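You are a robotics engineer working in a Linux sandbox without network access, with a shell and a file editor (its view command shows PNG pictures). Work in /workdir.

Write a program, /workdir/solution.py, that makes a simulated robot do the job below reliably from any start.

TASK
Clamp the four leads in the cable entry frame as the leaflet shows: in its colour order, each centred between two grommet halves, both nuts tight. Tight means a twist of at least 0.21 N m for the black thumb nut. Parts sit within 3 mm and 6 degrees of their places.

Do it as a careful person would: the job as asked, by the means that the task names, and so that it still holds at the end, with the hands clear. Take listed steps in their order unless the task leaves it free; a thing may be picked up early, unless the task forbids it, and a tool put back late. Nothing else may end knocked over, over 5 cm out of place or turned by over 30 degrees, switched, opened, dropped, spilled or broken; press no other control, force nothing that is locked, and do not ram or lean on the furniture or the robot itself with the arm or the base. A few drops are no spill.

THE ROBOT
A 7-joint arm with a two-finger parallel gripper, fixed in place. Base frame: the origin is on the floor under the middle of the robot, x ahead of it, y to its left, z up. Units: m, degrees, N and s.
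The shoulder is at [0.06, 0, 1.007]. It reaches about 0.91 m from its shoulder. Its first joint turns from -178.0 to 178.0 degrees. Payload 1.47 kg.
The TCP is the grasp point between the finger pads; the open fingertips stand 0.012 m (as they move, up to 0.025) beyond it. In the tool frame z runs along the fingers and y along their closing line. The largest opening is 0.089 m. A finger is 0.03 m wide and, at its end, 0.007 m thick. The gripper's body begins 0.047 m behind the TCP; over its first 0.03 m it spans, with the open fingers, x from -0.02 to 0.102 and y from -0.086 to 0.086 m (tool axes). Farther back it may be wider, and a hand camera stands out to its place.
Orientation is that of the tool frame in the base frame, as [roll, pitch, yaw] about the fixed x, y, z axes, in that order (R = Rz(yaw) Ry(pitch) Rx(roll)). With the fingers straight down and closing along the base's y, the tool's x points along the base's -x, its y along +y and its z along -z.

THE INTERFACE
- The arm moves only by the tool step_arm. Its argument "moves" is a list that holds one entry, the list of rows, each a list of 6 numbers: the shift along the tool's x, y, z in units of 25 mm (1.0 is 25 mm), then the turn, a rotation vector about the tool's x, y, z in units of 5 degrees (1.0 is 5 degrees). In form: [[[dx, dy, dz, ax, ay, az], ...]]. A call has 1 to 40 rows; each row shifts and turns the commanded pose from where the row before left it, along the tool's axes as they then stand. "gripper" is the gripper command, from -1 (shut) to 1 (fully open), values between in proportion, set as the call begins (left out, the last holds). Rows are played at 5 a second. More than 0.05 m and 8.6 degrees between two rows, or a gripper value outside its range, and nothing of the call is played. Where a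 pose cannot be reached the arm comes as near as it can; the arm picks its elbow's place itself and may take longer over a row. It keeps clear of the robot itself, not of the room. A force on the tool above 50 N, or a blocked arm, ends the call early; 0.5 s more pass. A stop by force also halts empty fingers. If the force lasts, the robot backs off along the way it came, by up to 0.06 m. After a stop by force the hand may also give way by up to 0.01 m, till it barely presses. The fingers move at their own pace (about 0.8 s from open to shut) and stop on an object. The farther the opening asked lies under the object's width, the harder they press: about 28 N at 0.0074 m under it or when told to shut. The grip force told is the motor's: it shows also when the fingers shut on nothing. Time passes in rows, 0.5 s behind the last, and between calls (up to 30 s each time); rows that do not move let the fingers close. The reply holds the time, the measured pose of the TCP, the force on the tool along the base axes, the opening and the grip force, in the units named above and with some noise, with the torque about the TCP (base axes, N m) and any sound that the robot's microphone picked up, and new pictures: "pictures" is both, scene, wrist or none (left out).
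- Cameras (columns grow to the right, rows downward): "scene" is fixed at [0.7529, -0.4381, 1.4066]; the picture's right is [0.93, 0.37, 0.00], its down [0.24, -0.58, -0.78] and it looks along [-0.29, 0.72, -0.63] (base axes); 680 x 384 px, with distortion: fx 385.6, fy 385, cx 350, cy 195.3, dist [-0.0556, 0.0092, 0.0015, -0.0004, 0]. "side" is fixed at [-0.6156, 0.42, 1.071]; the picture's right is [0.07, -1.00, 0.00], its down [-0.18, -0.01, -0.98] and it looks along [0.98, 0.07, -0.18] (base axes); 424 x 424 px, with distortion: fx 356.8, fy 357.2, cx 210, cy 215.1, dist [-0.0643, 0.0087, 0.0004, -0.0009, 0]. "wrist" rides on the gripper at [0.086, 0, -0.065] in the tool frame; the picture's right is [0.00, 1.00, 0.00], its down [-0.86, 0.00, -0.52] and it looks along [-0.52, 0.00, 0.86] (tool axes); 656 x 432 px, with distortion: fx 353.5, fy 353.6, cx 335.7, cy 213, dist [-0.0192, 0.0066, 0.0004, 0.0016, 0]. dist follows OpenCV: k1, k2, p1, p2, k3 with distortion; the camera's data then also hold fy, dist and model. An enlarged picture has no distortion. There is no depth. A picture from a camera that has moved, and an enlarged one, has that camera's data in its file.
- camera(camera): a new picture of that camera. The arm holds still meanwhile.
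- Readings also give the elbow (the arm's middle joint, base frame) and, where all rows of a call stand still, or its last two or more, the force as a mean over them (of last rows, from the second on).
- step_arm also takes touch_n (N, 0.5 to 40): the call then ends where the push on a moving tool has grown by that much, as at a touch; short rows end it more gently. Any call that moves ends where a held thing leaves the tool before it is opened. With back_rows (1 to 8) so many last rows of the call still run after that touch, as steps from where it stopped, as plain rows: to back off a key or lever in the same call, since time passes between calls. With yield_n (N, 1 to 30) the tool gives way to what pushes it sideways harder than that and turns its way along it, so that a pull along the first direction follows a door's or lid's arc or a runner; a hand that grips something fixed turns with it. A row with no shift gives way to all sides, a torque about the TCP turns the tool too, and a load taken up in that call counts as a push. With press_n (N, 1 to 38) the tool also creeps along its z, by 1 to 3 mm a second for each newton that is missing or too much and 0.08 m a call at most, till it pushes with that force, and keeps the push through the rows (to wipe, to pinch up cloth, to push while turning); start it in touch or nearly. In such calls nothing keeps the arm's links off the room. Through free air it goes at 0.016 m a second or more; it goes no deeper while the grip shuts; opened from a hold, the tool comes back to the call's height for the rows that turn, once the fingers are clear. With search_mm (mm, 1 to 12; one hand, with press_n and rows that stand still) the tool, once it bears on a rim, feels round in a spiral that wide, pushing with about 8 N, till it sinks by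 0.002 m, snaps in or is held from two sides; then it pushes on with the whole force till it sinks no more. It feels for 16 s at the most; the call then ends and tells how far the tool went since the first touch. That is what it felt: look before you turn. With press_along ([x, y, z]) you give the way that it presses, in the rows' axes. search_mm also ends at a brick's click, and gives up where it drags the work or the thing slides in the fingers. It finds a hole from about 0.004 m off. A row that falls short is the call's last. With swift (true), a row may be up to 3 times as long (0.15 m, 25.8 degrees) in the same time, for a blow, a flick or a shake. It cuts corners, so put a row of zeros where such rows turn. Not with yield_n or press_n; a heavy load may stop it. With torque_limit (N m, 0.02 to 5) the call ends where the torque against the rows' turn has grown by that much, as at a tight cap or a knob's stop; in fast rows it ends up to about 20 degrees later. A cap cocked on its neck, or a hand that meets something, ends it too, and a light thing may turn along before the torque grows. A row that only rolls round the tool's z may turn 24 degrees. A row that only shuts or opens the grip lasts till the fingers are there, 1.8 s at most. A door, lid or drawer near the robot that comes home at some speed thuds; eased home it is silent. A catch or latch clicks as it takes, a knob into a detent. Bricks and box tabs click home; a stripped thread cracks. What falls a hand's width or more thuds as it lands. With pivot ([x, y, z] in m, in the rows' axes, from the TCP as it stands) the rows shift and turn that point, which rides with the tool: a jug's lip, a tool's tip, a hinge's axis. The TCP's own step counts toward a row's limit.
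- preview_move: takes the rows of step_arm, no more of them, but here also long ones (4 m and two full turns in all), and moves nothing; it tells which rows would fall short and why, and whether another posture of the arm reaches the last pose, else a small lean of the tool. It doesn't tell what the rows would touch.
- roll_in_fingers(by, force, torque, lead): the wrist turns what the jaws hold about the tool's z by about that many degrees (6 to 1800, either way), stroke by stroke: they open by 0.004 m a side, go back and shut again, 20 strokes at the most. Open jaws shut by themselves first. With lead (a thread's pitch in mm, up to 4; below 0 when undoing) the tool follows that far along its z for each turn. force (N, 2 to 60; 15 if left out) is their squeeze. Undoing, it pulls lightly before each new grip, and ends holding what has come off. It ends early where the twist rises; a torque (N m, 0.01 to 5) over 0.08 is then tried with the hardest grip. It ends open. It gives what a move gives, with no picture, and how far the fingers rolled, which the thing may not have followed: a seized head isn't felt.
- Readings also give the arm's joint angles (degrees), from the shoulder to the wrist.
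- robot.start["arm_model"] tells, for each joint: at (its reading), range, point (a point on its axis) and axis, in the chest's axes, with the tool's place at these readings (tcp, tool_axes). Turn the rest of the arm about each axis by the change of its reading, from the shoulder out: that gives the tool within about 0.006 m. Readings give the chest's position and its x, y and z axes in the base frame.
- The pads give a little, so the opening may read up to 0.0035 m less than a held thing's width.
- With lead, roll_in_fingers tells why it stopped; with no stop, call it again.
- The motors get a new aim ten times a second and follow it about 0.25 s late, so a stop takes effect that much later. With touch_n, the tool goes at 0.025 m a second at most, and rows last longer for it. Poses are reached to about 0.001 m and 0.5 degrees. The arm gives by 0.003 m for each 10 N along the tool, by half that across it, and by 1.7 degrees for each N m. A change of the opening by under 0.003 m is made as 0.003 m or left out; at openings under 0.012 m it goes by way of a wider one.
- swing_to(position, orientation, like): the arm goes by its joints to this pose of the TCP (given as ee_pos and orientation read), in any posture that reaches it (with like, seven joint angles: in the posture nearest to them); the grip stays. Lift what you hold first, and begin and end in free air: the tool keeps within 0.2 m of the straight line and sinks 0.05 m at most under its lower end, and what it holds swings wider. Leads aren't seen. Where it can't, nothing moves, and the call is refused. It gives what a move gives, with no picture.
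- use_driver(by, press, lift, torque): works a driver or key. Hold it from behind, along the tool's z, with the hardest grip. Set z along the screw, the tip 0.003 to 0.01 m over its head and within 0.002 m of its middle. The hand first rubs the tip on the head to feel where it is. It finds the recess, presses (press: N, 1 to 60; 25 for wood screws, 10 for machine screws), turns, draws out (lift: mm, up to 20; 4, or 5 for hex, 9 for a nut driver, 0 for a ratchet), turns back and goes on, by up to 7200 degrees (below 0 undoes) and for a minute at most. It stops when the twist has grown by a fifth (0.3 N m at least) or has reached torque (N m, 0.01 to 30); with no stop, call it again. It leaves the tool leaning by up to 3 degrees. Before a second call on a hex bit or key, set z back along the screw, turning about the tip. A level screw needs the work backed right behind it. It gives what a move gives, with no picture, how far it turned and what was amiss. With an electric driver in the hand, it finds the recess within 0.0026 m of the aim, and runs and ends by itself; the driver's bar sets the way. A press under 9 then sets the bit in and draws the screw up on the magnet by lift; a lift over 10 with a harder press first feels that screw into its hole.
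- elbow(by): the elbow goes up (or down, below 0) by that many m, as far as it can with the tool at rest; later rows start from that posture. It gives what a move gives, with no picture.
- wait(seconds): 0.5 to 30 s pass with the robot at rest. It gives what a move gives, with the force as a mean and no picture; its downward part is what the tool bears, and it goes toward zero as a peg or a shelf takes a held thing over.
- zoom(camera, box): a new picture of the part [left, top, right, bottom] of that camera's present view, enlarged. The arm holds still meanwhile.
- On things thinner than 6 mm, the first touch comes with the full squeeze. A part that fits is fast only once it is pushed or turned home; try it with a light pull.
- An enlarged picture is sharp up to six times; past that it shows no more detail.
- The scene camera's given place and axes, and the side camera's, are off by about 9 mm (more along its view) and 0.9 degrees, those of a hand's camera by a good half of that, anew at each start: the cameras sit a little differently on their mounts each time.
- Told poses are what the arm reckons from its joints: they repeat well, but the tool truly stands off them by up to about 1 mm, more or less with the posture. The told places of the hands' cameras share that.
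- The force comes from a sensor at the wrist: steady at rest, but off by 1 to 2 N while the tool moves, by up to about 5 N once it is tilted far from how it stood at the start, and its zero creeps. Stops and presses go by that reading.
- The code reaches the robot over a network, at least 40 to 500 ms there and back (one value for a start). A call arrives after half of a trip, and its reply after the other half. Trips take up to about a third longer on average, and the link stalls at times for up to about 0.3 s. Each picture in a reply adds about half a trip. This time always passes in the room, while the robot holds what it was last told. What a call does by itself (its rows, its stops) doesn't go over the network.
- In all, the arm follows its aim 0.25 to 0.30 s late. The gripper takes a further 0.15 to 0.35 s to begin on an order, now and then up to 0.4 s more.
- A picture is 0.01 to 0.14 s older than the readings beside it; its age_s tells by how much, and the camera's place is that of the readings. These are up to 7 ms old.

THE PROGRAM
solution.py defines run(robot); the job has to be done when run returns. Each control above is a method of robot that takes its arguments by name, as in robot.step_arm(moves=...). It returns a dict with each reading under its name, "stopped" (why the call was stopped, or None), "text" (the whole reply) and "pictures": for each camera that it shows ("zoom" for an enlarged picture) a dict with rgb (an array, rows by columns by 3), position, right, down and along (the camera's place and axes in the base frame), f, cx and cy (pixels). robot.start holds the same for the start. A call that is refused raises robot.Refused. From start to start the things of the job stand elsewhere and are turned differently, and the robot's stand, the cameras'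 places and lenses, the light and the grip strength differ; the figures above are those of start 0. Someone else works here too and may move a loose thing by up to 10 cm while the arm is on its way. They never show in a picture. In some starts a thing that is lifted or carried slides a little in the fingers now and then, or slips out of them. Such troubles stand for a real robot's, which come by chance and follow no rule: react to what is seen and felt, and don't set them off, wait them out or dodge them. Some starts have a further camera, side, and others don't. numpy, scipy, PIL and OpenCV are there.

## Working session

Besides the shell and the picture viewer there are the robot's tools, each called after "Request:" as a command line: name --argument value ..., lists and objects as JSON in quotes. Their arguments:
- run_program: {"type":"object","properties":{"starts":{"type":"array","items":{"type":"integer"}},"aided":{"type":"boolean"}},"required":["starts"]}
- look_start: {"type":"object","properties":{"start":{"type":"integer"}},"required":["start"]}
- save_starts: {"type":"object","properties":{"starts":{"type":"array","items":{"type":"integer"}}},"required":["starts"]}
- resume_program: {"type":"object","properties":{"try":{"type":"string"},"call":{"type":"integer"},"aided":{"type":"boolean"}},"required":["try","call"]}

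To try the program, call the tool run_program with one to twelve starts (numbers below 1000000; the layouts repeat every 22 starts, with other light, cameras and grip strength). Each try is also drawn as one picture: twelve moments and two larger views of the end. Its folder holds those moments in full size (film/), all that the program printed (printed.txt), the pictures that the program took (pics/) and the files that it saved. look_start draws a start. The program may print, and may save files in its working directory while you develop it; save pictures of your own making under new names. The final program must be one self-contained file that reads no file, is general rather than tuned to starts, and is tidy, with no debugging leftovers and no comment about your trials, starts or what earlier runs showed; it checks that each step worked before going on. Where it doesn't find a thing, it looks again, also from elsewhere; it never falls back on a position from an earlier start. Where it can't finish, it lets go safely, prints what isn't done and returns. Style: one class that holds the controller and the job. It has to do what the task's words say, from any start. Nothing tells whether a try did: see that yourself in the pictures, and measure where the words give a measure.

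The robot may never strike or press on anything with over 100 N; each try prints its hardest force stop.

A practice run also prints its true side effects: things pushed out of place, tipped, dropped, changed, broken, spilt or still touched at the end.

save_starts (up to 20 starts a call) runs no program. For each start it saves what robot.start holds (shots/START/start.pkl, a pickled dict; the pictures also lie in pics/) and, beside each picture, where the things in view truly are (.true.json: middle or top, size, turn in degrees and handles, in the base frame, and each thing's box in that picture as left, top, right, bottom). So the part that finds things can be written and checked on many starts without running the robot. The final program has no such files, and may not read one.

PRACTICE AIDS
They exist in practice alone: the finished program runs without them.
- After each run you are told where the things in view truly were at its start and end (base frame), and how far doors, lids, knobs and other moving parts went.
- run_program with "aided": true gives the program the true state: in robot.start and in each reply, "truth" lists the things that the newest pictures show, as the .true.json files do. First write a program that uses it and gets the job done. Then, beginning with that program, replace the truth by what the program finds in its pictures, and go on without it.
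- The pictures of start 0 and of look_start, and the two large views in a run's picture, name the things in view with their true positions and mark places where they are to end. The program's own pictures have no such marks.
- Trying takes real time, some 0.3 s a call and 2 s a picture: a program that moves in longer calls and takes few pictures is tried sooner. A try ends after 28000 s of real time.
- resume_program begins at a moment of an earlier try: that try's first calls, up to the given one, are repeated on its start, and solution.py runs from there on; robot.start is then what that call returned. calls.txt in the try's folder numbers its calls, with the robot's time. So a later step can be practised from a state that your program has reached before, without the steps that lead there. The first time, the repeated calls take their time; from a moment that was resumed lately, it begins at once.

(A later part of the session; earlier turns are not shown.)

```bash
cd /workdir && cat src/job.py | head -520
```

```text
# ---------------------------------------------------------------- the job

CRUISE = 110 * MM       # how high over the bench the hand and its load travel
HOVER = 30 * MM         # how far before its grip the hand takes a last look
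NUT_TORQUE, THREAD_PITCH = 0.3, 1.25
TIGHTENINGS = 3         # one nut, the other, and the first once more
MOST_ATTEMPTS = 24
RINGS = ((0.45, 0.66), (0.48, 0.62), (0.44, 0.57))      # how far from the shoulder the bench is looked over
WHOLE_PICTURE = (0, 0, 656, 432)
FINER = (2, 1.5, 1, 0.7, 0.5, 0.4, 0.3, 0.2, 0.2, 0.15)
SEARCH_ORDER = (("lead",), ("bar",), ("tray",), ("rack",), ("half", "nut", "washer"))


class Job:
    """Drives the arm and clamps the leads. A step that does not work raises RuntimeError and is tried anew."""

    def __init__(self, robot):
        self.robot = robot
        self.chain = read_chain(robot.start)
        self.kinds = catalogue()
        self.things, self.steps, self.held = [], [], None
        self.reviewed, self.tightened = False, 0
        self.mount, self.lens, self.hue = CAMERA, None, None
        self.bench, self.facing, self.outline = self.chain.shoulder[2] - 0.25, 0.0, None
        self.read(robot.start)

    def the(self, name):
        return next((t for t in self.things if t.name == name), None)

    def loose(self, name):
        return [t for t in self.things if t.name == name and not t.seat]

    def lying(self, but=None):
        """The things that are not in the hand."""
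        return [t for t in self.things if t is not but and not (self.held and t is self.held.thing)]

    def bodies(self, but=None):
        return [body(t) for t in self.lying(but)]

    def forget(self, thing):
        self.things = [t for t in self.things if t is not thing]

    def load(self, T):
        """What the hand holds, with the tool at T."""
        if not self.held:
            return []
        form = self.held.thing.form
        if self.held.thing.role == "half":
            form = squeezed(form, self.held.hold.pose[:3, 1], min(1, (self.gap + 0.2 * MM) / self.held.hold.width))
        return [(form, T @ self.held.pose)]

    def middle(self):
        return self.chain.shoulder + spin(Z, self.facing) @ (0.5 * X)

    # ------------------------------------------------------------ moving

    def read(self, reply):
        self.tool = pose(reply["ee_pos"], Rotation.from_euler("xyz", reply["orientation"], degrees=True).as_matrix())
        self.gap, self.squeeze = reply["finger_gap"], reply["gripper_force"]
        self.joints = np.array(reply["joint angles"])
        if self.held and (self.squeeze < 2 or self.gap < self.held.hold.width - 6 * MM):
            thing, self.held = self.held.thing, None
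            self.forget(thing)
            raise RuntimeError(f"the {thing.name} has slipped out of the fingers")
        if self.held and "left the tool" in (reply["stopped"] or ""):
            raise RuntimeError(reply["stopped"])
        return reply["stopped"]

    def step(self, path, rests=0, **options):
        """Plays the poses and then some rows at rest; tells why the arm was stopped, if it was."""
        shifts = [offset(LEVEL, inverse(a) @ b) for a, b in zip([self.tool, *path], path)]
        rows = [np.r_[d[:3] / 0.025, np.degrees(d[3:]) / 5].tolist() for d in shifts] + [[0.0] * 6] * rests
        return self.read(self.robot.step_arm(moves=[rows], **options))

    def glide(self, T, pace, rests=0, **options):
        """Goes straight to T in rows of this length."""
        length, turn = apart(self.tool, T)
        count = int(np.clip(np.ceil(max(length / pace, turn / 3)), 1, 36))
        d = offset(self.tool, T)
        return self.step([nudged(self.tool, d * (i + 1) / count) for i in range(count)], rests, **options)

    @staticmethod
    def expect(stopped):
        if stopped:
            raise RuntimeError(stopped)

    def move(self, T, rests=0):
        """Goes straight to T, where nothing should be met."""
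        self.expect(self.glide(T, 10 * MM, rests, touch_n=12))

    def settle(self, T):
        self.move(T, 3)
        for _ in range(3):
            miss = offset(self.tool, T)
            if np.linalg.norm(miss[:2]) < 0.2 * MM:
                break
            self.move(nudged(self.tool, 0.7 * miss), 3)

    def grip(self, gap):
        return self.step([], 1, gripper=float(np.clip(2 * gap / OPEN - 1, -1, 1)))

    def free(self, joints, margin):
        """Whether the arm, the hand and its load keep clear of everything in this posture."""
        T = forward(self.chain, joints)[0]
        own = [(jaws(self.gap), T), (wrist_shape(), T), *self.load(T)]
        floor = lowest(own) - margin
        tall = [(form, U) for form, U in self.bodies() if carry(U, form.corners)[:, 2].max() > floor]
        return (floor > self.bench and arm_clearance(self.chain, joints, tall) > margin
                and all(clearance(*part, tall) > margin for part in own))

    def inward(self, T, by):
        return pose(by * unit((self.chain.shoulder - T[:3, 3]) * (1, 1, 0))) @ T

    def raised(self, T, height=CRUISE):
        """The reachable pose nearest over T in which the hand and its load are this high over the bench."""
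        T = lifted(T, max(0, self.bench + height - lowest([(jaws(self.gap), T), (wrist_shape(), T), *self.load(T)])))
        for pull in (0, 10, 20, 35, 50, 80, -30, -60):
            if posture(self.chain, self.inward(T, pull * MM)) is not None:
                return self.inward(T, pull * MM)
        raise RuntimeError("no way over the place")

    def rise(self):
        if lowest([(jaws(self.gap), self.tool), *self.load(self.tool)]) < self.bench + CRUISE - 5 * MM:
            self.expect(self.glide(self.raised(self.tool), 15 * MM))

    def travel(self, T):
        """Takes the hand through the free air over the things to the pose over T."""
        self.rise()
        goal = self.raised(T)
        first, last = lifted(self.inward(self.tool, 0.12), 0.05), lifted(self.inward(goal, 0.12), 0.05)
        for route in ([goal], [last, goal], [first, goal], [first, last, goal]):
            postures = [posture(self.chain, stop) for stop in route]
            if all(q is not None for q in postures) and all(
                    self.free(q, 8 * MM) for a, b in zip([self.joints, *postures], postures)
                    for q in np.linspace(a, b, 3 + int(np.abs(b - a).max() / 8))[1:]):
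                break
        else:
            raise RuntimeError("no free way to the place")
        for stop, joints in zip(route, postures):
            self.swing(stop, joints)

    def carry_to(self, T):
        """Takes the hand to just over T: straight there if the way is free, else high over the things."""
        d = offset(self.tool, backed(T, HOVER))
        postures = [posture(self.chain, nudged(self.tool, share * d)) for share in np.linspace(0, 1, 25)]
        if (all(q is not None and self.free(q, 6 * MM) for q in postures)
                and np.abs(np.diff([self.joints, *postures], axis=0)).max() < 10):
            self.move(backed(T, HOVER))
        else:
            self.travel(T)

    def swing(self, T, joints, splits=2):
        """Goes by the joints to a posture, in shorter legs if need be, or else to any posture with the tool at T."""
        goal = dict(position=T[:3, 3].tolist(),
                    orientation=Rotation.from_matrix(T[:3, :3]).as_euler("xyz", degrees=True).tolist())
        try:
            reply = self.robot.swing_to(**goal, like=joints.tolist())
        except self.robot.Refused:
            halfway = (self.joints + joints) / 2
            if splits and np.abs(joints - halfway).max() > 15:
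                self.swing(forward(self.chain, halfway)[0], halfway, splits - 1)
                return self.swing(T, joints, splits - 1)
            reply = self.robot.swing_to(**goal)
        self.expect(self.read(reply))

    # ------------------------------------------------------------ looking

    def zoom(self, box):
        self.step([], 1)
        picture = self.robot.zoom(camera="wrist", box=[int(round(side)) for side in box])["pictures"]["zoom"]
        view = make_view(picture, self.tool[:3, 3], self.mount, self.gap)
        return view if self.hue is None else add_tints(view, self.hue)

    def picture(self, points, margin):
        """An enlarged picture of the points and a margin round them."""
        whole = Record(pose=self.tool @ self.mount, **self.lens)
        size = np.array(WHOLE_PICTURE[2:])
        pixels = np.clip(project(whole, np.vstack([points + margin * s * a for a in (X, Y) for s in SIDES])), 0, size)
        half = size / 2 * np.clip((np.ptp(pixels, axis=0) / size).max(), 0.2, 1)
        middle = np.clip((pixels.min(0) + pixels.max(0)) / 2, half, size - half)
        return self.zoom(np.r_[middle - half, middle + half])

    def camera_at(self, eye, tilt):
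        """The tool's pose with the camera at this place, turned away from the robot, and the fingers tilted outward."""
        axes = fingers_down(heading(eye - self.chain.shoulder)) @ spin(Y, tilt)
        return pose(eye - axes @ CAMERA[:3, 3], axes)

    def look_at(self, points, margin, sideways, inward):
        """A picture of the points from about the direction that leans this many degrees from straight above."""
        point = points.mean(0)
        radial = spin(Z, heading(point - self.chain.shoulder))
        least = max(0.26, 1.3 * (np.linalg.norm(points - point, axis=1).max() + margin))
        for more, farther in itertools.product(sorted(range(48, -61, -12), key=abs), (0, 0.07, 0.15)):
            direction = radial @ spin(X, sideways) @ spin(Y, -inward - more) @ Z
            eye = point + (least + farther) * direction
            slant = np.degrees(np.arctan2(direction @ unit((self.chain.shoulder - eye) * (1, 1, 0)), direction[2]))
            T = self.camera_at(eye, 24 + slant)
            joints = posture(self.chain, T)
            if (joints is not None and lowest([(jaws(self.gap), T), *self.load(T)]) > self.bench + CRUISE
                    and self.free(joints, 15 * MM)):
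                self.travel(T)
                return self.picture(points, margin)
        raise RuntimeError("no view of the place")

    def look_twice(self, points, margin, attempt=0):
        """Two pictures of the points from either side of their length, from other directions at each attempt."""
        spans = (points - points.mean(0)) @ spin(Z, heading(points.mean(0) - self.chain.shoulder))[:, :2]
        choices = sorted(((0, 22), (19, 15), (-19, 15)), key=lambda way: np.std(spans @ way) * (1.4 if way[0] else 1))
        inward, sideways = choices[attempt % 3]
        views = [self.look_at(points, margin, s * sideways, s * inward) for s in SIDES]
        for view in views:
            view.covers += self.load(view.tool)
        return views

    def overhead(self, radius, turn):
        """A pose high over the bench with the camera looking straight down, or a little inward near the robot."""
        eye = self.chain.shoulder + spin(Z, self.facing + turn) @ (radius, 0, 0.165)
        return self.camera_at(eye, min(31, 31 + 190 * (radius - 0.52)))

    def sweep(self, radius, turns):
        """Pictures from high over the bench, along an arc round the shoulder."""
        views = []
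        for turn in turns:
            self.travel(self.overhead(radius, turn))
            views.append(self.zoom(WHOLE_PICTURE))
            views[-1].covers += self.load(views[-1].tool)
        return views

    def prepare(self, attempt):
        """Finds the bench, the camera's true place on the hand, all the things and the leaflet's order."""
        self.things = []
        self.grip(OPEN)
        scene = fixed_view(self.robot.start["pictures"]["scene"])
        self.facing = self.facing or bench_heading([scene], self.chain.shoulder, self.bench)
        for turn in (0, 30, -30, 15):
            self.travel(self.overhead(0.62, turn))
            self.mount, quality = calibrate([self.zoom((30, 240, 320, 432)), self.zoom((350, 240, 640, 432))])
            if quality > 0.58:
                break
        else:
            raise RuntimeError("the fingers do not show clearly")
        near, far = RINGS[attempt % 3]
        views = self.sweep(near, (-50, -17, 17, 50))
        self.lens = dict(f=views[0].f, centre=views[0].centre)
        self.facing = bench_heading([scene, *views], self.chain.shoulder, self.bench)
        views += self.sweep(far, (55, 33, 11, -11, -33, -55))
        self.hue = bench_hue([view.rgb for view in views])
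        views = [add_tints(view, self.hue) for view in views]
        self.bench = bench_level(views, self.middle(), self.bench + np.arange(-0.12, 0.12, 0.005)) - 4 * MM
        self.outline = bench_outline(views, self.bench, self.middle())
        self.take_in(views, self.outline, (("leaflet",), ("frame",)))
        frame = self.the("frame")
        if not frame or not self.the("leaflet"):
            raise RuntimeError("the frame or the leaflet is not to be seen")
        close = self.look_twice(carry(frame.T, frame.form.corners), 15 * MM)
        frame.T = fit(close, *body(frame), (5, 5, 5, 0.05, 0.05, 3), (3, 2, *FINER))
        self.bench = frame.T[2, 3]
        self.take_in(views, self.outline, SEARCH_ORDER)
        self.read_leaflet()

    def take_in(self, views, area, groups, anyhow=False):
        """Adds the missing things that the views show, one group of roles after the other."""
        for roles in groups:
            kinds = [sort for sort in self.kinds.values() if sort.role in roles and missing(self.things, sort)]
            self.things += search(views, kinds, self.lying(), self.bench, area, anyhow)

    def read_leaflet(self):
        leaflet = self.the("leaflet")
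        panel = carry(leaflet.T @ turned(X, LEAFLET_LEAN), np.c_[patch((67, 200), (9, 96), 200), np.zeros(4)] * MM)
        for sideways, inward in ((0, 35), (20, 30), (-20, 30), (0, 20)):
            view = self.look_at(panel, 15 * MM, sideways, inward)
            order = colour_order(view, fit([view], *body(leaflet), (4, 4, 1, 0.2, 0.05, 1), (3, 2, 1.5, 1, 0.7, 0.5)))
            leads = [self.find(colour + " lead")[0] for colour in order or ()]
            if leads:
                self.steps = seats([(lead.name, "blue half" if lead.form.high[0] > 9 * MM else "black half")
                                    for lead in leads])
                return
        raise RuntimeError("the leaflet cannot be read")

    def survey(self, attempt):
        """Looks over the whole bench, from other places at each attempt, and finds all the loose things anew."""
        turns = np.linspace(-58, 58, 6 + attempt % 2)
        near, far = RINGS[(attempt + 1) % 3]
        views = self.sweep(near, turns[::2]) + self.sweep(far, turns[::-1])
        self.find_frame(views)
        self.things = [t for t in self.things
                       if t.seat or t.role in ("frame", "leaflet") or self.held and t is self.held.thing]
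        self.take_in(views, self.outline, SEARCH_ORDER)
        self.take_in(views, self.outline, SEARCH_ORDER, anyhow=True)

    def find(self, name):
        """The loose things of this name, looked for if need be."""
        for attempt in range(3):
            if not self.loose(name):
                self.survey(attempt)
        if not self.loose(name):
            raise RuntimeError(f"no {name} is to be seen")
        return self.loose(name)

    def look_around(self, place, attempt):
        """Looks for what has gone missing near a place."""
        middle = np.r_[place[:2], self.bench + 20 * MM]
        views = self.look_twice(middle[None], 0.2, attempt)
        self.take_in(views, circle(0.19, middle)[:, :2], SEARCH_ORDER, anyhow=True)

    def refit(self, views, thing, doubt=0):
        """Corrects a thing's pose by the views and tells whether they show it.

        A fit with a grade below `doubt` is set against all the other ways that the thing may lie."""
        covers = covering(self.lying(but=thing), thing.name)
        guesses = [body(thing), (thing.form, pose(thing.T[:3, 3], levelled(thing.T[:3, :3])))]
        seen = best_fit(views, thing.kind, guesses, covers)
        if seen.grade < doubt:
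            seen = tumbled_fit(views, seen, covers, self.bench)
        if sure(seen):
            thing.T = seen.T
        return sure(seen)

    def inspect(self, thing, attempt):
        """Looks closely at a thing and its neighbours, and at the frame if that is among them."""
        views = self.look_twice(carry(thing.T, thing.form.corners), 35 * MM, attempt)
        for other in self.lying(but=thing):
            if not other.seat and clearance(*body(thing), [body(other)], 30 * MM) < 30 * MM:
                if other.role == "frame":
                    self.see_frame(views, [body(thing)])
                elif other.role != "leaflet":
                    self.refit(views, other)
        if not self.refit(views, thing, 1.2 if abs(thing.T[2, 2]) > 0.95 else 1.7):
            self.forget(thing)
            self.look_around(thing.T[:3, 3], attempt + 1)
            raise RuntimeError(f"the {thing.name} is not where it was")

    def see_frame(self, views, covers):
        """Corrects the frame's pose by close views."""
        frame = self.the("frame")
        level = pose((*frame.T[:2, 3], self.bench), spin(Z, heading(frame.T[:3, 0])))
        fits = []
        for shift in (None, 0, 8, -8, 16, -16):
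            T = level if shift is None else fit(views, frame.form, level @ pose(shift * MM * X),
                                                (6, 6, 0.02, 0.01, 0.01, 3), (6, 5, 4, 3, 2), covers)
            T = fit(views, frame.form, T, (3, 3, 1, 0.05, 0.05, 2), FINER, covers)
            fits.append((support(views, frame.form, T, covers)[1] - 0.02 * abs(T[2, 3] - self.bench) / MM, T))
            quality, T = max(fits, key=lambda result: result[0])
            if shift is not None and quality > 0.45:
                break
        if quality < 0.33:
            raise RuntimeError("the frame is not where it was")
        self.set_frame(T)

    def find_frame(self, views):
        """Finds the frame in wide views, wherever it has got to."""
        frame = self.the("frame")
        found = search(views, [frame.kind], [], self.bench, circle(0.15, frame.T[:3, 3])[:, :2])
        seen = max([best_fit(views, frame.kind, [body(frame)], []), *found], key=lambda t: t.grade)
        if not sure(seen):
            raise RuntimeError("the frame is not to be seen")
        self.set_frame(lined_up("frame", frame.T, seen.T))

    def set_frame(self, T):
        """Notes the frame's pose, and with it that of all the parts on it."""
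        frame = self.the("frame")
        frame.T, frame.form.riders = T, [(t.form, t.on_frame) for t in self.things if t.seat]
        for thing in self.things:
            if thing.seat:
                thing.T = T @ thing.on_frame

    def see_load(self, view):
        """Corrects how the held thing sits in the hand, where it may have slid."""
        (form, T), = self.load(view.tool)
        axes, fits = view.tool[:3, :3], []
        for x, z in ((0, 0), (0, 4), (4, 0), (-4, 0), (0, 8)):
            U = fit([view], form, pose(axes @ (x, 0, z) * MM) @ T, (3, 0.5, 3, 1, 5, 1), (2, *FINER), axes=axes)
            fits.append((np.mean(support([view], form, U, blur=0.2)) - 0.003 * np.hypot(x, z), U))
        quality, T = max(fits, key=lambda result: result[0])
        if quality < 0.36:
            raise RuntimeError(f"the {self.held.thing.name} has shifted in the hand")
        self.held.pose = inverse(view.tool) @ T

    # ------------------------------------------------------------ planning

    def room(self, T, width, opening, bodies):
        """How much room the jaws have at T while they move between two gaps; None where the hand cannot be."""
        if (lowest([(jaws(width), T)]) < self.bench + MM or lowest([(wrist_shape(), T)]) < self.bench + 8 * MM
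                or any(clearance(jaws(gap), T, bodies, MM) < MM for gap in {opening, width, (width + opening) / 2})):
            return None
        joints = posture(self.chain, T)
        if (joints is None or clearance(wrist_shape(), T, bodies) < 8 * MM
                or arm_clearance(self.chain, joints, bodies) < 10 * MM
                or any(clearance(jaws(opening), backed(T, by * MM), bodies, MM) < MM for by in (14, 28))):
            return None
        spare = clearance(jaws(opening), lifted(T, 4 * MM), bodies, 5 * MM)
        return Record(cost=0.03 * abs(joints[6]) + 3 * (5 - spare / MM) + max(0, 50 - joints[3]))

    def pick_ways(self, thing, choices):
        """Those of the holds by which the thing can be picked up where it lies, roughly the best first."""
        others = self.bodies(but=thing)
        above = [body(t) for t in self.things if t.role in PARTS and t.T[2, 3] > thing.T[2, 3] + 4 * MM]
        if any(clearance(thing.form, lifted(thing.T, by * MM), above) < -1.5 * MM for by in range(8, 60, 8)):
            return
        for hold in sorted(choices, key=lambda hold: hold.cost):
            T = lifted(thing.T @ hold.pose, 2.5 * MM * hold.pinch)
            for extra, cost in ((12 * MM, 0), (7 * MM, 10)):
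                room = self.room(T, hold.width, hold.width + extra, others)
                if room:
                    yield Record(hold=hold, opening=hold.width + extra, cost=hold.cost + room.cost + cost)
                    break

    def ending(self, thing, grip, width, targets, lift):
        """The best of the target poses at which a thing can be let go with the tool at `grip` on it, or None."""
        others = self.bodies(but=thing)
        ends = [(target, lifted(target @ grip, lift)) for target in targets]
        for target, T in sorted(ends, key=lambda end: -end[1][:3, 0] @ (end[1][:3, 3] - self.chain.shoulder)):
            room = self.room(T, width, width + 6 * MM, others)
            if room:
                return Record(target=target, cost=room.cost)
        return None

    def plan(self, thing, choices, targets, lift):
        """The best of the holds to take the thing to one of the target poses with, or None."""
        best = None
        for way in self.pick_ways(thing, choices):
            if best and way.hold.cost > best.cost - 12:
                break
            end = self.ending(thing, way.hold.pose, way.hold.width, targets, max(lift, 2.5 * MM * way.hold.pinch))
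            if end and (not best or way.cost + end.cost < best.cost):
                best = Record(hold=way.hold, opening=way.opening, cost=way.cost + end.cost, target=end.target)
        return best

    def free_places(self, thing, attitudes):
        """For a few free spots of the bench, the poses in which the thing can lie there, turned from these axes."""
        others = self.bodies(but=thing)
        spots = np.array([self.chain.shoulder + spin(Z, self.facing + turn) @ (radius * X)
                          for radius in (0.38, 0.44, 0.5, 0.56, 0.62) for turn in range(-48, 49, 6)])
        spots[:, 2] = self.bench + 5 * MM
        space = np.min([distance(carry(inverse(T), spots), form.solids) for form, T in others]
                       + [[cv2.pointPolygonTest(self.outline, spot[:2], True) - 30 * MM for spot in spots]], axis=0)
        worth = np.minimum(space, 0.11) - 0.05 * np.linalg.norm(spots - thing.T[:3, 3], axis=1)
        for spot in spots[np.argsort(-worth)[:4]]:
            poses = [pose(spot, spin(Z, yaw) @ R) for R in attitudes for yaw in range(0, 360, 30)]
            poses = [lifted(T, self.bench - lowest([(thing.form, T)])) for T in poses]
            yield [T for T in poses if clearance(thing.form, T, others, 25 * MM) > 20 * MM]

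    def drags(self, thing):
        """The shifts that take a thing along the ground to a more open place, the best first."""
        others, start = self.bodies(but=thing), lifted(thing.T, 1.5 * MM)

        def openness(shift):
            place = thing.T[:3, 3] + shift
            column = place + np.outer(np.arange(12, 100, 15) * MM, Z)
            space = np.min([distance(carry(inverse(T), column), form.solids) for form, T in others], axis=0)
            edge = cv2.pointPolygonTest(self.outline, place[:2], True)
            too_far = max(0, np.linalg.norm((place - self.chain.shoulder)[:2]) - 0.62)
            return np.minimum(space, 50 * MM).mean() + min(edge, 50 * MM) - 0.3 * too_far

        touch = min(0, clearance(thing.form, start, others)) - 0.5 * MM
        shifts = [spin(Z, yaw) @ X * length * MM for yaw in range(0, 360, 20) for length in (20, 40)]
        return sorted((s for s in shifts if openness(s) > openness(0) + 2 * MM and all(
            clearance(thing.form, pose(share * s) @ start, others) > touch for share in (0.25, 0.5, 0.75, 1))),
            key=openness, reverse=True)

    # ------------------------------------------------------------ handling

    def pick(self, thing, way):
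        hold = way.hold
        self.grip(way.opening)
        self.travel(backed(thing.T @ hold.pose, HOVER))
        self.move(backed(thing.T @ hold.pose, HOVER))
        view = self.picture(carry(thing.T, thing.form.corners), 12 * MM)
        covers = nearby(covering(self.lying(but=thing), thing.name), *body(thing))
        spread = (3, 3, 0.02, 0.02, 0.02, 2) if thing.role in ("lead", "bar") else (3, 3, 0.5, 1, 1, 3)
        T = fit([view], *body(thing), spread, FINER, covers)
        if grade([view], thing.kind, thing.form, T, covers) < 0.9:
            raise RuntimeError(f"the {thing.name} is not where it was")
        thing.T = lined_up(thing.role, thing.T, T)
        grasp = thing.T @ hold.pose
        self.move(backed(grasp, 14 * MM), 2)
        if hold.pinch:
            self.pinch(grasp, thing.T[:3, 3], way.opening)
        else:
            self.glide(grasp, 3 * MM, 2, touch_n=5)
            if apart(self.tool, grasp)[0] > 3.5 * MM:
                raise RuntimeError(f"the fingers met something beside the {thing.name}")
            self.grip(0)
        if not -4.5 * MM < self.gap - hold.width < 2.5 * MM:
            raise RuntimeError(f"the {thing.name} is not well in the hand")
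        short = carry(inverse(grasp), self.tool[:3, 3]) * (1, 0, 1)
        self.held = Record(thing=thing, hold=hold, pose=inverse(hold.pose @ pose(short)))
        self.move(backed(self.tool, HOVER))

    def pinch(self, grasp, middle, opening):
        """Takes a washer that lies flat with the very ends of the pads.

        Its rim has high spots that would spring out, so it is tried lightly and turned till the jaws shut far enough."""
        for _ in range(10):
            self.glide(backed(grasp, 2.5 * MM), 5 * MM, touch_n=12)
            self.step([], 6, press_n=5)
            if apart(self.tool, grasp)[0] > 3.5 * MM:
                break
            if not self.grip(20.3 * MM) and self.gap < 20.3 * MM:
                self.grip(17.3 * MM)
                if 18.6 * MM < self.gap < 19.7 * MM and self.squeeze > 5:
                    return
            turn = 22.5 - np.degrees(np.arccos(np.clip(self.gap / (21 * MM), 0.95, 0.995)))
            self.glide(lifted(pose(middle) @ turned(Z, turn) @ pose(-middle) @ self.tool, 2.5 * MM), 5 * MM, touch_n=12)
            self.grip(opening)
        raise RuntimeError("the washer cannot be pinched")

    def release(self):
        """Lets go and backs off."""
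        self.held.thing.T = self.tool @ self.held.pose
        width, self.held = self.held.hold.width, None
        self.grip(width + 6 * MM)
        self.move(backed(self.tool, HOVER))

    def put_down(self, target):
        """Lays the held thing down at the target pose."""
        thing, T = self.held.thing, target @ inverse(self.held.pose)
        self.carry_to(T)
```

```bash
cd /workdir && sed -n 520,800p src/job.py
```

```text
        self.carry_to(T)
        self.glide(lifted(T, 12 * MM), 10 * MM, 2, touch_n=8)
        self.glide(lifted(T, max(0, self.bench + MM - lowest([(jaws(self.gap), T)]))), 2 * MM, touch_n=4)
        self.release()
        thing.T = pose(thing.T[:3, 3], levelled(thing.T[:3, :3]))
        thing.T = lifted(thing.T, lowest([(thing.form, target)]) - lowest([body(thing)]))

    def put_away(self):
        """Lays the held thing on a free spot of the bench."""
        thing, grip = self.held.thing, inverse(self.held.pose)
        attitude = (self.tool @ self.held.pose)[:3, :3]
        for R in (levelled(attitude), attitude):
            for targets in self.free_places(thing, [R]):
                end = self.ending(thing, grip, self.held.hold.width, targets, 8 * MM)
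                if end:
                    return self.put_down(end.target)
        raise RuntimeError(f"no room to put the {thing.name} down")

    def shift(self, thing, choices, targets):
        """Takes a thing by one of the holds to one of the target poses; tells whether there was a way to."""
        way = self.plan(thing, choices, targets, 3 * MM)
        if way:
            self.pick(thing, way)
            self.put_down(way.target)
        return bool(way)

    def lay_aside(self, thing, attitudes):
        """Moves a thing to a free spot and leaves it there with one of these axes; tells whether there was a way to."""
        turning = angle(attitudes[0][2], thing.T[2, :3]) > 30
        choices = list(holds(thing, (1, 0, -1) if turning else (1,)))
        return any(self.pick_ways(thing, choices)) and any(self.shift(thing, choices, targets)
                                                           for targets in self.free_places(thing, attitudes))

    def perch(self, washer):
        """Moves a washer that can only be pinched onto a rib of the tray, for a deeper grip; tells whether it could."""
        tray = self.the("tray")
        parts = [body(t) for t in self.lying(but=washer) if t.role in PARTS]
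        places = [tray.T @ pose(np.multiply((x, 35, RIB_TOP + 1.25), MM)) for x in RIBS if tray]
        return any(clearance(washer.form, T, parts) > 15 * MM and self.shift(washer, holds(washer), alike("washer", T))
                   for T in sorted(places, key=lambda T: apart(T, washer.T)[0]))

    def drag(self, thing):
        """Draws a thing that cannot be gripped where it lies into the open, with a fingertip on top of it."""
        others, shifts = self.bodies(but=thing), self.drags(thing)
        ways = ((gap, T, shift) for group in (shifts[:3], shifts[3:15]) if group
                for gap, T in fingerings(thing) if self.room(T, gap, gap, others)
                for shift in group if all(self.room(pose(share * shift) @ T, gap, gap, others) for share in (1, 0.6, 0.3)))
        gap, T, shift = next(ways, (0, None, None))
        if T is None:
            raise RuntimeError(f"no way to take the {thing.name}")
        pressing = dict(press_n=6, press_along=(-T[2, :3]).tolist())
        self.grip(gap)
        self.travel(backed(T, HOVER))
        self.settle(backed(T, HOVER))
        self.glide(backed(T, 2 * MM), 4 * MM, touch_n=6)
        self.step([], 6, **pressing)
        self.glide(pose(shift) @ self.tool, 3 * MM, **pressing)
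        thing.T = pose(shift) @ thing.T
        self.move(backed(self.tool, HOVER))

    def lay_ready(self, thing, seat):
        """Helps a thing that cannot be fitted from where it lies: turns it, moves it or a neighbour away, or drags it."""
        near = [t for t in self.lying(but=thing)
                if t.role in PARTS and not t.seat and clearance(*body(thing), [body(t)]) < 15 * MM]
        if not (any(self.lay_aside(thing, attitudes) for attitudes in turnings(thing, seat))
                or any(self.lay_aside(t, [levelled(t.T[:3, :3])]) for t in near)):
            self.drag(thing)

    def insert(self, seat):
        """Takes the held thing to its seat and lets go there."""
        thing, frame = self.held.thing, self.the("frame")
        end = self.ending(thing, inverse(self.held.pose), self.held.hold.width, alike(thing.role, frame.T @ seat.pose),
                          seat.lift + 3 * MM)
        if not end:
            raise RuntimeError(f"the {thing.name} cannot be fitted as it is held")
        target = inverse(frame.T) @ end.target

        def over(height, aside=(0, 0)):
            T = frame.T @ pose(np.r_[aside, 0] * MM) @ target
            return lifted(lined_up(thing.role, self.tool @ self.held.pose, T) @ inverse(self.held.pose), height)

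        def look():
            places = (self.tool @ self.held.pose, frame.T @ target)
            view = self.picture(np.vstack([carry(T, thing.form.corners) for T in places]), 30 * MM)
            self.see_load(view)
            self.see_frame([view], self.load(view.tool))

        peek = (0, 35 * (thing.role == "bar") * np.sign(carry(inverse(frame.T), self.chain.shoulder)[1]))
        self.travel(lifted(frame.T @ pose(np.r_[peek, 0] * MM) @ target @ inverse(self.held.pose), seat.entry + 20 * MM))
        look()
        for asides in ([(0, 0)] * 2, [(0, 0), (0, 0), (0.5, 0), (-0.5, 0)], [(0, 0), (0, 0.6), (0, -0.6)],
                       [(1, 0), (-1, 0), (0, 1.1), (0, -1.1)]):
            self.move(over(seat.entry + 6 * MM, peek))
            look()
            if any(peek):
                self.move(over(seat.entry + 6 * MM))
            for aside in asides:
                self.settle(over(min(self.height_over(seat), seat.entry) + 1.5 * MM, aside))
                self.glide(lifted(self.tool, seat.lift - seat.press - self.height_over(seat)), 2 * MM, touch_n=seat.touch)
                if self.height_over(seat) < seat.lift + 2.5 * MM:
                    self.release()
                    thing.T = lifted(lined_up(thing.role, thing.T, frame.T @ target), seat.lift * (thing.role == "nut"))
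                    return
            self.move(over(seat.entry + 6 * MM))
        raise RuntimeError(f"the {thing.name} does not go in")

    def height_over(self, seat):
        """How high the held thing is over its seat."""
        return (self.tool @ self.held.pose)[2, 3] - (self.the("frame").T @ seat.pose)[2, 3]

    def over_nut(self, nut):
        """The pose in which to roll a nut: upright, or with the least lean that brings it within reach."""
        place = carry(self.the("frame").T, (*nut.seat.pose[:2, 3], nut.on_frame[2, 3]))
        for lean in np.arange(0, 8, 0.5):
            axes = fingers_down(heading(place - self.chain.shoulder)) @ spin(Y, lean)
            T = pose(place - (fingertip(0.03) - 3.5 * MM) * axes[:, 2], axes)
            if posture(self.chain, lifted(T, HOVER)) is not None:
                return T
        raise RuntimeError("the nut is out of reach")

    def tighten(self, nut):
        """Rolls a nut down its stud till it is tight."""
        frame, seat = self.the("frame"), nut.seat
        self.grip(0.042)
        self.travel(lifted(self.over_nut(nut), HOVER))
        self.move(lifted(self.over_nut(nut), HOVER))
        self.see_frame([self.picture(carry(nut.T, nut.form.corners), 45 * MM)], [])
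        self.settle(lifted(self.over_nut(nut), 12 * MM))
        self.move(self.over_nut(nut), 2)
        for _ in range(8):
            stopped = self.read(self.robot.roll_in_fingers(by=1800, force=20, torque=NUT_TORQUE, lead=THREAD_PITCH))
            if stopped:
                break
        self.move(lifted(self.tool, HOVER))
        self.seat(nut, None)
        nut.T = frame.T @ seat.pose
        self.inspect(nut, 0)
        self.accept(nut)
        if "torque asked for" not in (stopped or "") or nut.on_frame[2, 3] > seat.pose[2, 3] + 2 * MM:
            raise RuntimeError("the nut is not tight")

    # ------------------------------------------------------------ the steps

    def seat(self, thing, seat):
        """Notes that a thing sits at this seat, or at none."""
        frame = self.the("frame").T
        thing.seat, thing.on_frame = seat, inverse(frame) @ thing.T
        self.set_frame(frame)

    def choose(self, seat):
        """The loose part for a seat: first one that lies on the frame, then one that is the right way up."""
        frame = self.the("frame")
        return min(self.find(seat.name), key=lambda t: (clearance(*body(t), [body(frame)]) > 15 * MM,
                                                        -round(t.T[2, 2] * seat.pose[2, 2]), apart(t.T, frame.T)[0]))

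    def fill_seat(self, seat, attempt):
        """Takes one step towards having a part at this seat, which counts once it has been seen there."""
        frame = self.the("frame")
        thing = self.choose(seat)
        self.inspect(thing, attempt)
        if self.accept(thing):
            return
        above = [t for t in self.fitted(*PARTS) if rests_on(t.seat, seat)]
        if above:
            top = max(above, key=lambda t: t.T[2, 3])
            self.seat(top, None)
            return self.lay_ready(top, seat)
        way = self.plan(thing, [hold for hold in holds(thing) if hold.fits], alike(thing.role, frame.T @ seat.pose), seat.lift)
        if not way:
            return self.lay_ready(thing, seat)
        if way.hold.pinch and attempt < 8 and self.perch(thing):
            return
        self.pick(thing, way)
        self.insert(seat)
        view = self.picture(carry(thing.T, thing.form.corners), 25 * MM)
        self.see_frame([view], [body(thing)])
        if self.refit([view], thing):
            self.accept(thing)

    def accept(self, thing):
        """Notes that a thing is fitted, if it lies at an empty seat of its kind."""
        for seat in self.unfilled():
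            if seat.name == thing.name and sits(thing, seat, self.the("frame").T):
                self.seat(thing, seat)
        return thing.seat is not None

    def unfilled(self):
        return [seat for seat in self.steps if not any(t.seat is seat for t in self.things)]

    def misplaced(self, parts, slack, attempt=0):
        """Looks over the frame and tells which of these fitted parts are not seen at their seats."""
        frame = self.the("frame")
        views = self.look_twice(carry(frame.T, frame.form.corners), 70 * MM, attempt)
        self.find_frame(views)
        return [t for t in parts if not (self.refit(views, t) and sits(t, t.seat, frame.T, slack))]

    def fitted(self, *roles):
        return [t for t in self.things if t.seat and t.role in roles]

    def review(self, attempt):
        """Finds the frame again and, while the bar is not on, takes back the parts that have been disturbed."""
        halves = self.fitted("half") if attempt > 2 else []
        parts = self.fitted("lead") + [t for t in halves if not any(rests_on(u.seat, t.seat) for u in halves)]
        for thing in self.misplaced([] if self.fitted("bar") else parts, 1.2, attempt):
            self.seat(thing, None)

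    def recover(self, attempt):
        """Gets the hand empty and clear after a step went wrong, and looks at how things lie now."""
        place = self.tool[:3, 3]
        self.get_clear()
        if not self.held:
            self.grip(OPEN)
            if self.lost():
                self.look_around(place, attempt)
            if self.lost() or attempt % 4 == 3:
                self.survey(attempt)
        self.review(attempt)
        if self.held:
            self.put_away()

    def lost(self):
        """Whether there is a part whose place is not known."""
        return any(missing(self.things, sort) for sort in self.kinds.values() if sort.role in PARTS)

    def get_clear(self):
        """Frees the hand, unless it still holds something, and raises it."""
        with contextlib.suppress(RuntimeError):
            self.step([], 3)
        if not self.held:
            self.grip(max(self.gap + 6 * MM, 20 * MM))
        if lowest([(jaws(self.gap), self.tool), *self.load(self.tool)]) < self.bench + CRUISE - HOVER:
            self.glide(backed(self.tool, HOVER), 5 * MM, touch_n=25)
        self.rise()

    def advance(self, attempt):
        """Takes the next step of the job."""
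        seats_left = self.unfilled()
        if not self.steps:
            self.prepare(attempt)
        elif seats_left and seats_left[0].name == "bar" and not self.reviewed:
            self.review(attempt)
            self.reviewed = True
        elif seats_left:
            self.fill_seat(seats_left[0], attempt)
        else:
            self.tighten(self.fitted("nut")[self.tightened % 2])
            self.tightened += 1

    def progress(self):
        return bool(self.steps) + len(self.steps) - len(self.unfilled()) + self.tightened

    def work(self):
        """Goes through the steps till the job is done or a step has failed too often."""
        best, attempt, trouble = 0, 0, None
        while self.tightened < TIGHTENINGS and attempt < MOST_ATTEMPTS:
            try:
                if self.steps and (trouble or attempt % 5 == 4):
                    self.recover(attempt)
                trouble = None
                self.advance(attempt)
            except (RuntimeError, self.robot.Refused) as error:
                trouble = error
            best, attempt = (self.progress(), 0) if self.progress() > best else (best, attempt + 1)
        self.finish(trouble)

    def finish(self, trouble):
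        """Leaves the hand empty and clear, and prints what is not done."""
        undone = [f"the {seat.name} at {seat.pose[0, 3] / MM:.0f} mm is not fitted" for seat in self.unfilled()]
        if self.tightened < TIGHTENINGS:
            undone.append(f"the nuts are not tight ({trouble or 'too many tries'})")
        try:
            self.get_clear()
            if self.held:
                self.put_away()
            if not undone:
                undone = [f"the {t.name} may be out of place" for t in self.misplaced(self.fitted("lead", "bar", "nut"), 1.6)]
            self.rise()
        except (RuntimeError, self.robot.Refused) as error:
            undone.append(str(error))
        print("Not done: " + "; ".join(undone) if undone else "Done.")
```

```bash
cd /workdir && cat src/plan.py src/models.py src/hand.py src/kin.py
```

```text
# ---------------------------------------------------------------- holds and seats

LEANS = (0, 8, -8, 16, -16, 24, -24, 32, -32, 40, -40, 48, -48, 56, -56)


def grips(thing):
    """Where the jaws can close on a thing, in its own axes and mm.

    Each grip is the closing axis, the middle of the grip, the depths to which the fingertips may bite (the best
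    first), and whether the thing can be fitted from it."""
    if thing.role == "half":
        bites = (14, 11, 7.5) if thing.T[2, 2] > -0.5 else (11, 9, 7.5)
        return [(s * axis, (0, 0, 0), bites, axis is Y) for axis in (Y, X, Z) for s in SIDES]
    if thing.role == "lead":
        bites = thing.form.high[0] / MM + np.array([11, 6, 4])
        return [(s * X, (0, y, 0), bites, abs(y) > 50 and s * y < 0) for y in (60, -60, 0) for s in SIDES]
    if thing.role == "bar":
        return [(s * axis, (x, 0, 0), (11, 9, 6), axis is Y and 25 < -s * x < 45)
                for x in (28, -28, 40, -40, 0, 14, -14, 55, -55, 70, -70) for axis in (Y, Z) for s in SIDES]
    around = [spin(Z, a) for a in range(0, 360, 15)]
    return [(R @ Y, R @ X * aside, (9, 6, 4, 2.5) if thing.role == "washer" else (14, 11, 9, 7), True)
            for R in around for aside in (0, 7, -7)]


def holds(thing, corners=(1,)):
    """The poses of the tool against the thing in which it may be picked up.

    A leaning finger takes the thing near its lower corner (1), in its middle (0) or near its upper corner (-1)."""
    R = thing.T[:3, :3]
    for closing, middle, bites, fits in grips(thing):
        if abs(R[2] @ closing) > 0.4:
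            continue
        up = max((s * a for a in (X, Y, Z) for s in SIDES if abs(a @ closing) < 1e-6), key=lambda a: R[2] @ a)
        between = [s.corners for s in thing.form.solids
                   if abs((s.middle - np.multiply(middle, MM)) @ np.cross(closing, up)) < s.radius + 16 * MM]
        width = np.ptp(np.vstack(between) @ closing)
        off_middle = 0.2 * abs(middle[0]) if thing.role in ("bar", "lead") else 5 * np.linalg.norm(middle)
        fingers = jaws(width).solids[0].corners
        for lean, corner in itertools.product(LEANS, corners):
            along = spin(closing, lean) @ -up
            axes = np.column_stack([np.cross(closing, along), closing, along])
            anchor = np.array([-corner * np.clip(lean / 2, -9, 9) * MM, 0, fingertip(width)])
            G = pose(np.multiply(middle, MM) - axes @ anchor, axes)
            slack = (thing.form.corners @ up).max() - (carry(G, fingers) @ up).min()
            for rank, bite in enumerate(np.add(bites, (1 - corner) * 9 * abs(np.sin(np.radians(lean))))):
                cost = abs(lean) + angle(R @ along, -Z) + 10 * rank + off_middle + 30 * abs(R[2] @ closing)
                if bite > 3 or abs(lean) < 30:
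                    yield Record(pose=pose((slack - bite * MM) * up) @ G, width=width, fits=fits, cost=cost,
                                 pinch=bite < 3)


def fingerings(thing):
    """The gaps and poses of the tool at which a fingertip rests on top of the thing, the most upright first."""
    top = carry(thing.T, thing.form.corners)[:, 2].max()
    spots = thing.T[:3, 3] + np.vstack([(0, 0, 0), circle(6 * MM, (0, 0, 0), 6)])
    ends = [(0, 0), (0, 12), (0, -12)] + [(s * lean, -s * 12) for lean in (16, 32, 48) for s in SIDES]
    for (lean, x), spot, y, yaw in itertools.product(ends, spots, (0, 16, -16, 40, -40), range(0, 360, 15)):
        gap, axes = 2 * abs(y) * MM, fingers_down(yaw) @ spin(Y, lean)
        T = pose(spot - axes @ (x * MM, (y + 4.5 * np.sign(y)) * MM, fingertip(gap)), axes)
        yield gap, lifted(T, top - lowest([(jaws(gap), T)]))


def seats(order):
    """The leaflet's steps: what goes where on the frame.

    A part has to go in straight from `entry` above its seat. It is aimed `press` deeper than where it is let go,
    which is `lift` above its seat, and stops at a push of `touch` N."""
    def seat(name, x, z, entry, touch, press=0.0, lift=0.0, turn=LEVEL):
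        return Record(name=name, pose=pose((x * MM, 0, z * MM)) @ turn, entry=entry * MM, touch=touch,
                      press=press * MM, lift=lift * MM)

    lanes = list(zip(SLOTS, order))
    return ([seat(half, x, RAIL_TOP + 9, POST_TOP - RAIL_TOP, 9, press=1.5) for x, (_, half) in lanes]
            + [seat(lead, x, RAIL_TOP + 17.4, 8.6, 3, lift=0.6) for x, (lead, _) in lanes]
            + [seat(half, x, POST_TOP - 9, 18, 9, press=1.5, turn=OVER) for x, (_, half) in lanes]
            + [seat("bar", 0, POST_TOP + 6, STUD_TOP - POST_TOP, 4, lift=0.8)]
            + [seat("washer", x, POST_TOP + 13.25, STUD_TOP - POST_TOP - 12, 3, lift=8) for x in STUDS]
            + [seat("nut", x, POST_TOP + 21.3, STUD_TOP - POST_TOP - 12, 5, press=2, lift=9.4) for x in STUDS])


def rests_on(upper, lower):
    """Whether a part at one seat is in the way of the other seat."""
    x, _, z = upper.pose[:3, 3] - lower.pose[:3, 3]
    return z > MM and (abs(x) < MM or "bar" in (upper.name, lower.name))


def alike(role, T):
    """The poses that look the same as T for a thing of this role."""
    return [T @ turned(Z, a) for a in range(0, 360, 15 if role in ("washer", "nut") else 180)]


def lined_up(role, T, target):
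    """The pose that looks the same as the target and is the least turn away from T."""
    if role in ("washer", "nut", "lead"):
        axis = Y if role == "lead" else Z
        own, wanted = T[:3, :3] @ axis, target[:3, :3] @ axis
        if role != "nut" and own @ wanted < 0:
            wanted = -wanted
        return pose(target[:3, 3], spin(np.cross(own, wanted), angle(own, wanted)) @ T[:3, :3])
    return min(alike(role, target), key=lambda U: apart(T, U)[1])


def levelled(R):
    """The axes turned the least way till one of them is upright."""
    up = max((s * axis for axis in R.T for s in SIDES), key=lambda axis: axis[2])
    return spin(np.cross(up, Z), angle(up, Z)) @ R


def turnings(thing, seat):
    """The axes with which a thing may be put down to get nearer to the way up that its seat asks, the best first.

    The last choice is to leave it the way up that it is."""
    R = levelled(thing.T[:3, :3])
    top = R[:, 2] * np.sign(seat.pose[2, 2])
    if thing.role in ("lead", "washer") or top[2] > 0.5 or thing.role == "bar" and top[2] < -0.5:
        return [[R]]
    if top[2] < -0.5:
        return [[spin(R[:, 1], 90 * s) @ R for s in SIDES], [R]]
    tops = [top, -top] if thing.role == "bar" else [top]
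    return [[spin(np.cross(top, Z), degrees) @ R for top in tops] for degrees in (90, 70, 50, 38, 0)]


def sits(thing, seat, frame, slack=1):
    """Whether a thing lies at its seat; a nut may stand as high over it as where it is let go."""
    miss = offset(lined_up(thing.role, thing.T, frame @ seat.pose), thing.T)
    near, straight = 2 * MM * slack, (8 if thing.role in ("washer", "nut") else 4) * slack
    return (np.linalg.norm(miss[:2]) < near and -near < miss[2] < near + seat.lift * (thing.role == "nut")
            and np.degrees(np.linalg.norm(miss[3:])) < straight)


def arm_clearance(chain, joints, bodies):
    """The least distance from the forearm and the wrist to the bodies."""
    points = forward(chain, joints)[1]
    line = np.linspace(points[3], points[5], 8)
    return min((distance(carry(inverse(T), line), form.solids).min() for form, T in bodies), default=1) - 60 * MM


def way_in(T):
    """The direction, as near to straight up as the jaws allow, in which the open hand leaves the pose."""
    return unit(Z - T[2, 1] * T[:3, 1])


def backed(T, by):
    return pose(by * way_in(T)) @ T


# ---------------------------------------------------------------- the things (mm, in their own axes)

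SLOTS = (-72, -24, 24, 72)
STUDS = (-101, 101)
RIBS, RIB_TOP = (-70, 70), 15.0
RAIL_TOP, POST_TOP, STUD_TOP = 20.0, 56.0, 84.0
LEAFLET_LEAN = 60.5
SIDES = (-1, 1)


def frame_shape():
    """The label lies at negative x and y."""
    solids = [block((-125, -38, 0), (125, 38, 8.55), 2), block((-112, -17, 5), (112, 17, RAIL_TOP), 1)]
    solids += [block((x - 6, -10, 15), (x + 6, 10, POST_TOP), 2) for x in (-48, 0, 48)]
    for x in STUDS:
        solids += [block((x - 11, -10, 15), (x + 11, 10, POST_TOP), 2),
                   lathe([(4, POST_TOP - 1), (4, STUD_TOP - 2.3), (3, STUD_TOP)], (x, 0, 0))]
    return shape(solids, [drawn([(-97, -34, 8.8), (-47, -34, 8.8), (-47, -22, 8.8), (-97, -22, 8.8)], Z)])


def half_shape(groove):
    """The groove runs along y, on top; four ears embrace the frame's posts."""
    ears = [block((a * 16.6, b * 10.6, -9), (a * 21.5, b * 17, 9), 0.6) for a in SIDES for b in SIDES]
    arc = np.linspace(0, np.pi, 13)
    lines = [drawn([(a * groove, -17, 9), (a * groove, 17, 9)], Z, False) for a in SIDES]
    lines += [drawn(np.c_[groove * np.cos(arc), np.full(13, b * 17), 9 - groove * np.sin(arc)], b * Y, False)
              for b in SIDES]
    return shape([block((-17.6, -17, -9), (17.6, 17, 9), 0.4)] + ears, lines,
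                 cut=lambda p: np.hypot(p[:, 0], p[:, 2] - 9) < groove)


def lead_shape(r):
    """The lead runs along y: a cable of this radius with a ribbed boot and a plug at either end."""
    solids = [lathe([(r, -45), (r, 45)], axes=spin(X, 90), sides=24)]
    for end in SIDES:
        for profile in ([(0.15, 44), (0.7, 45.7), (0.1, 48)], [(0.2, 47.8), (1.5, 49.6), (1, 51.6)],
                        [(0.9, 51.4), (2.2, 55), (2.2, 71)], [(2.3, 70.5), (3, 71.5), (3, 81.2), (2.3, 82)],
                        [(1, 81), (1, 86)]):
            solids.append(lathe(np.add(profile, (r, 0)), axes=spin(X, 90 * end), sides=24))
    return shape(solids)


def tray_shape():
    solids = [block((-125, -62.5, 0), (125, 62.5, 5.5), 0.8)]
    solids += [block((x - 4, 13, 3), (x + 4, 56, RIB_TOP), 1) for x in RIBS]
    for x in (-90, -35):
        solids += [lathe([(r, low), (r, high - 1), (r - 1, high)], (x, -32.5, 0), sides=18)
                   for r, low, high in ((6, 3, 15), (3, 14, 24))]
    return shape(solids)


def rack_shape():
    solids = [block((-100, -38, 0), (100, 38, 6), 0.8)]
    for y in (-34, 34):
        solids.append(block((-100, y - 4, 3), (100, y + 4, 18), 0.8))
        solids += [block((x + s * 7, y - 4.2, 15), (x + s * 12.5, y + 4.2, 28), 0.8)
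                   for x in (-75, -25, 25, 75) for s in SIDES]
    return shape(solids)


def leaflet_shape():
    """The origin is the middle of the lower edge; the sheet leans back towards y."""
    lean = spin(X, LEAFLET_LEAN)
    rules = [[(x, 9, 0), (x, 270, 0)] for x in (-200, -67, 67, 200)]
    rules += [[(-200, y, 0), (200, y, 0)] for y in (9, 96, 184, 270)]
    board = solid(np.array(list(itertools.product((-210, 210), (0, 300), (-3, 0)))) @ lean.T)
    return shape([board], [drawn(np.array(rule) @ lean.T, lean[:, 2], False) for rule in rules], grain=6 * MM)


def bar_shape():
    holes = [drawn(circle(4.6, (x, 0, 6 * s)), s * Z) for x in STUDS for s in SIDES]
    return shape([block((-112, -15, -6), (112, 15, 6), 0.5)], holes)


def washer_shape():
    return shape([lathe([(10.5, -1.25), (10.5, 1.25)])], [drawn(circle(4.3, (0, 0, 1.25 * s)), s * Z) for s in SIDES])


def nut_shape():
    """The origin is the middle of the knurled head; the hub is below it."""
    return shape([lathe([(14.3, -5), (14.3, 5)]), lathe([(8, -7.5), (8, -4)])],
                 [drawn(circle(4.3, (0, 0, 5)), Z), drawn(circle(4.3, (0, 0, -7.5)), -Z)])


# ---------------------------------------------------------------- the hand (mm, in the tool's axes)

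OPEN = 89 * MM
CAMERA = pose((0.086, 0, -0.065), spin(Y, -31.15) @ np.column_stack([Y, -X, Z]))


def fingertip(gap):
    """How far the fingertips stand beyond the TCP at this opening."""
    return (np.sqrt(55 ** 2 - (gap / MM / 2 - 9) ** 2) - 29.75) * MM


def finger_shape(gap):
    """The pads and the ends of the fingers, exact enough to calibrate the camera on."""
    g, tip = gap / MM / 2, fingertip(gap) / MM
    solids = [plate((-15.9, s * (g + 2.05), tip - 45), (15.9, s * (g + 7.05), tip), 3.8) for s in SIDES]
    solids += [plate((-14.8, s * g, tip - 38.5), (14.8, s * (g + 2.04), tip - 1.25), 3.15) for s in SIDES]
    return shape(solids, cut=lambda p: (p[:, 2] < tip - 29) & (np.abs(p[:, 1]) > g + 0.5))


@functools.cache
def jaw_shape(millimetres):
    """The room that the fingers and their links take up."""
    g, tip = millimetres / 2, fingertip(millimetres * MM) / MM
    solids = []
    for s in SIDES:
        solids += [plate((-16, s * g, tip - 42), (16, s * (g + 7), tip), 3.8),
                   block((-9, s * (g + 6), tip - 40), (9, s * (g + 13.5), tip - 12)),
                   solid([(a * x, s * y, z) for a in SIDES for x, z, ys in
                          ((14, tip - 29, (g + 5, g + 22)), (20, -47, (g, g + 42)), (20, -80, (5, g + 42))) for y in ys])]
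    return shape(solids)


@functools.cache
def wrist_shape():
    """The room that the hand's body, its camera and the wrist take up."""
    return shape([block((-20, -45, -80), (20, 45, -47)), block((-42, -52, -175), (42, 52, -77), 8),
                  block((68, -24, -95), (106, 24, -45), 6), block((30, -20, -160), (95, 20, -85), 6),
                  block((-72, -22, -170), (-30, 22, -105), 4), lathe([(50, -340), (50, -160)], sides=12)], grain=8 * MM)


def jaws(gap):
    return jaw_shape(round(gap / MM))


# ---------------------------------------------------------------- the arm's geometry

def read_chain(start):
    """The joint axes and the tool's pose at one set of joint readings, in the base frame."""
    model = start["arm_model"]
    chest = pose(start["chest position"], Rotation.from_matrix(np.transpose(start["chest axes"])).as_matrix())
    tool = pose(model["tcp"], Rotation.from_matrix(np.transpose(model["tool_axes"])).as_matrix())
    axes = unit(np.array(model["axis"]) @ chest[:3, :3].T)
    return Record(at=np.array(model["at"]), range=np.array(model["range"]), tool=chest @ tool, axes=axes,
                  points=carry(chest, model["point"]), shoulder=carry(chest, model["point"][0]))


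def forward(chain, joints):
    """The tool's pose, and each joint's point and axis, at these joint angles."""
    turns = Rotation.from_rotvec(chain.axes * np.radians(joints - chain.at)[:, None]).as_matrix()
    R, t = np.eye(3), np.zeros(3)
    points, axes = np.empty((7, 3)), np.empty((7, 3))
    for i, (turn, point) in enumerate(zip(turns, chain.points)):
        points[i], axes[i] = R @ point + t, R @ chain.axes[i]
        R = R @ turn
        t = points[i] - R @ point
    return pose(t, R) @ chain.tool, points, axes


def fingers_down(yaw):
    """Tool axes with the fingers straight down and the camera towards this heading."""
    return spin(Z, yaw) @ np.diag([1.0, -1.0, -1.0])


def posture(chain, T):
    """Elbow-up joint angles for a tool pose, well inside their ranges and with the elbow over the stand, or None."""
    out = T[:3, 3] - chain.shoulder
    roll = (heading(out) - heading(T[:3, 0] - T[2, 0] * T[:3, 2] / min(T[2, 2] - 1, -0.1)) + 180) % 360 - 180
    q = np.array([heading(out), 10, 0, 100, 0, 60, roll], float)
    keep_straight = np.diag([0, 0, 1, 0, 0.3, 0, 0]) * 1e-6
    for _ in range(25):
        tool, points, axes = forward(chain, q)
        miss = offset(tool, T) * [1, 1, 1, 0.3, 0.3, 0.3]
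        J = np.vstack([np.cross(axes, tool[:3, 3] - points).T, 0.3 * axes.T])
        step = np.degrees(np.linalg.solve(J.T @ J + keep_straight + 1e-8 * np.eye(7),
                                          J.T @ miss - keep_straight @ np.radians(q)))
        q += step * min(1, 25 / max(np.abs(step).max(), 1e-9))
        if q[3] < 10:
            return None
        if np.abs(step).max() < 0.05:
            break
    q[6] = (q[6] + 180) % 360 - 180
    free = np.all(q > chain.range[:, 0] + 8) and np.all(q < chain.range[:, 1] - 5)
    return q if free and np.linalg.norm(miss) < 0.3 * MM and q[1] > -38 and abs(q[2]) < 45 and q[3] > 24 else None
```

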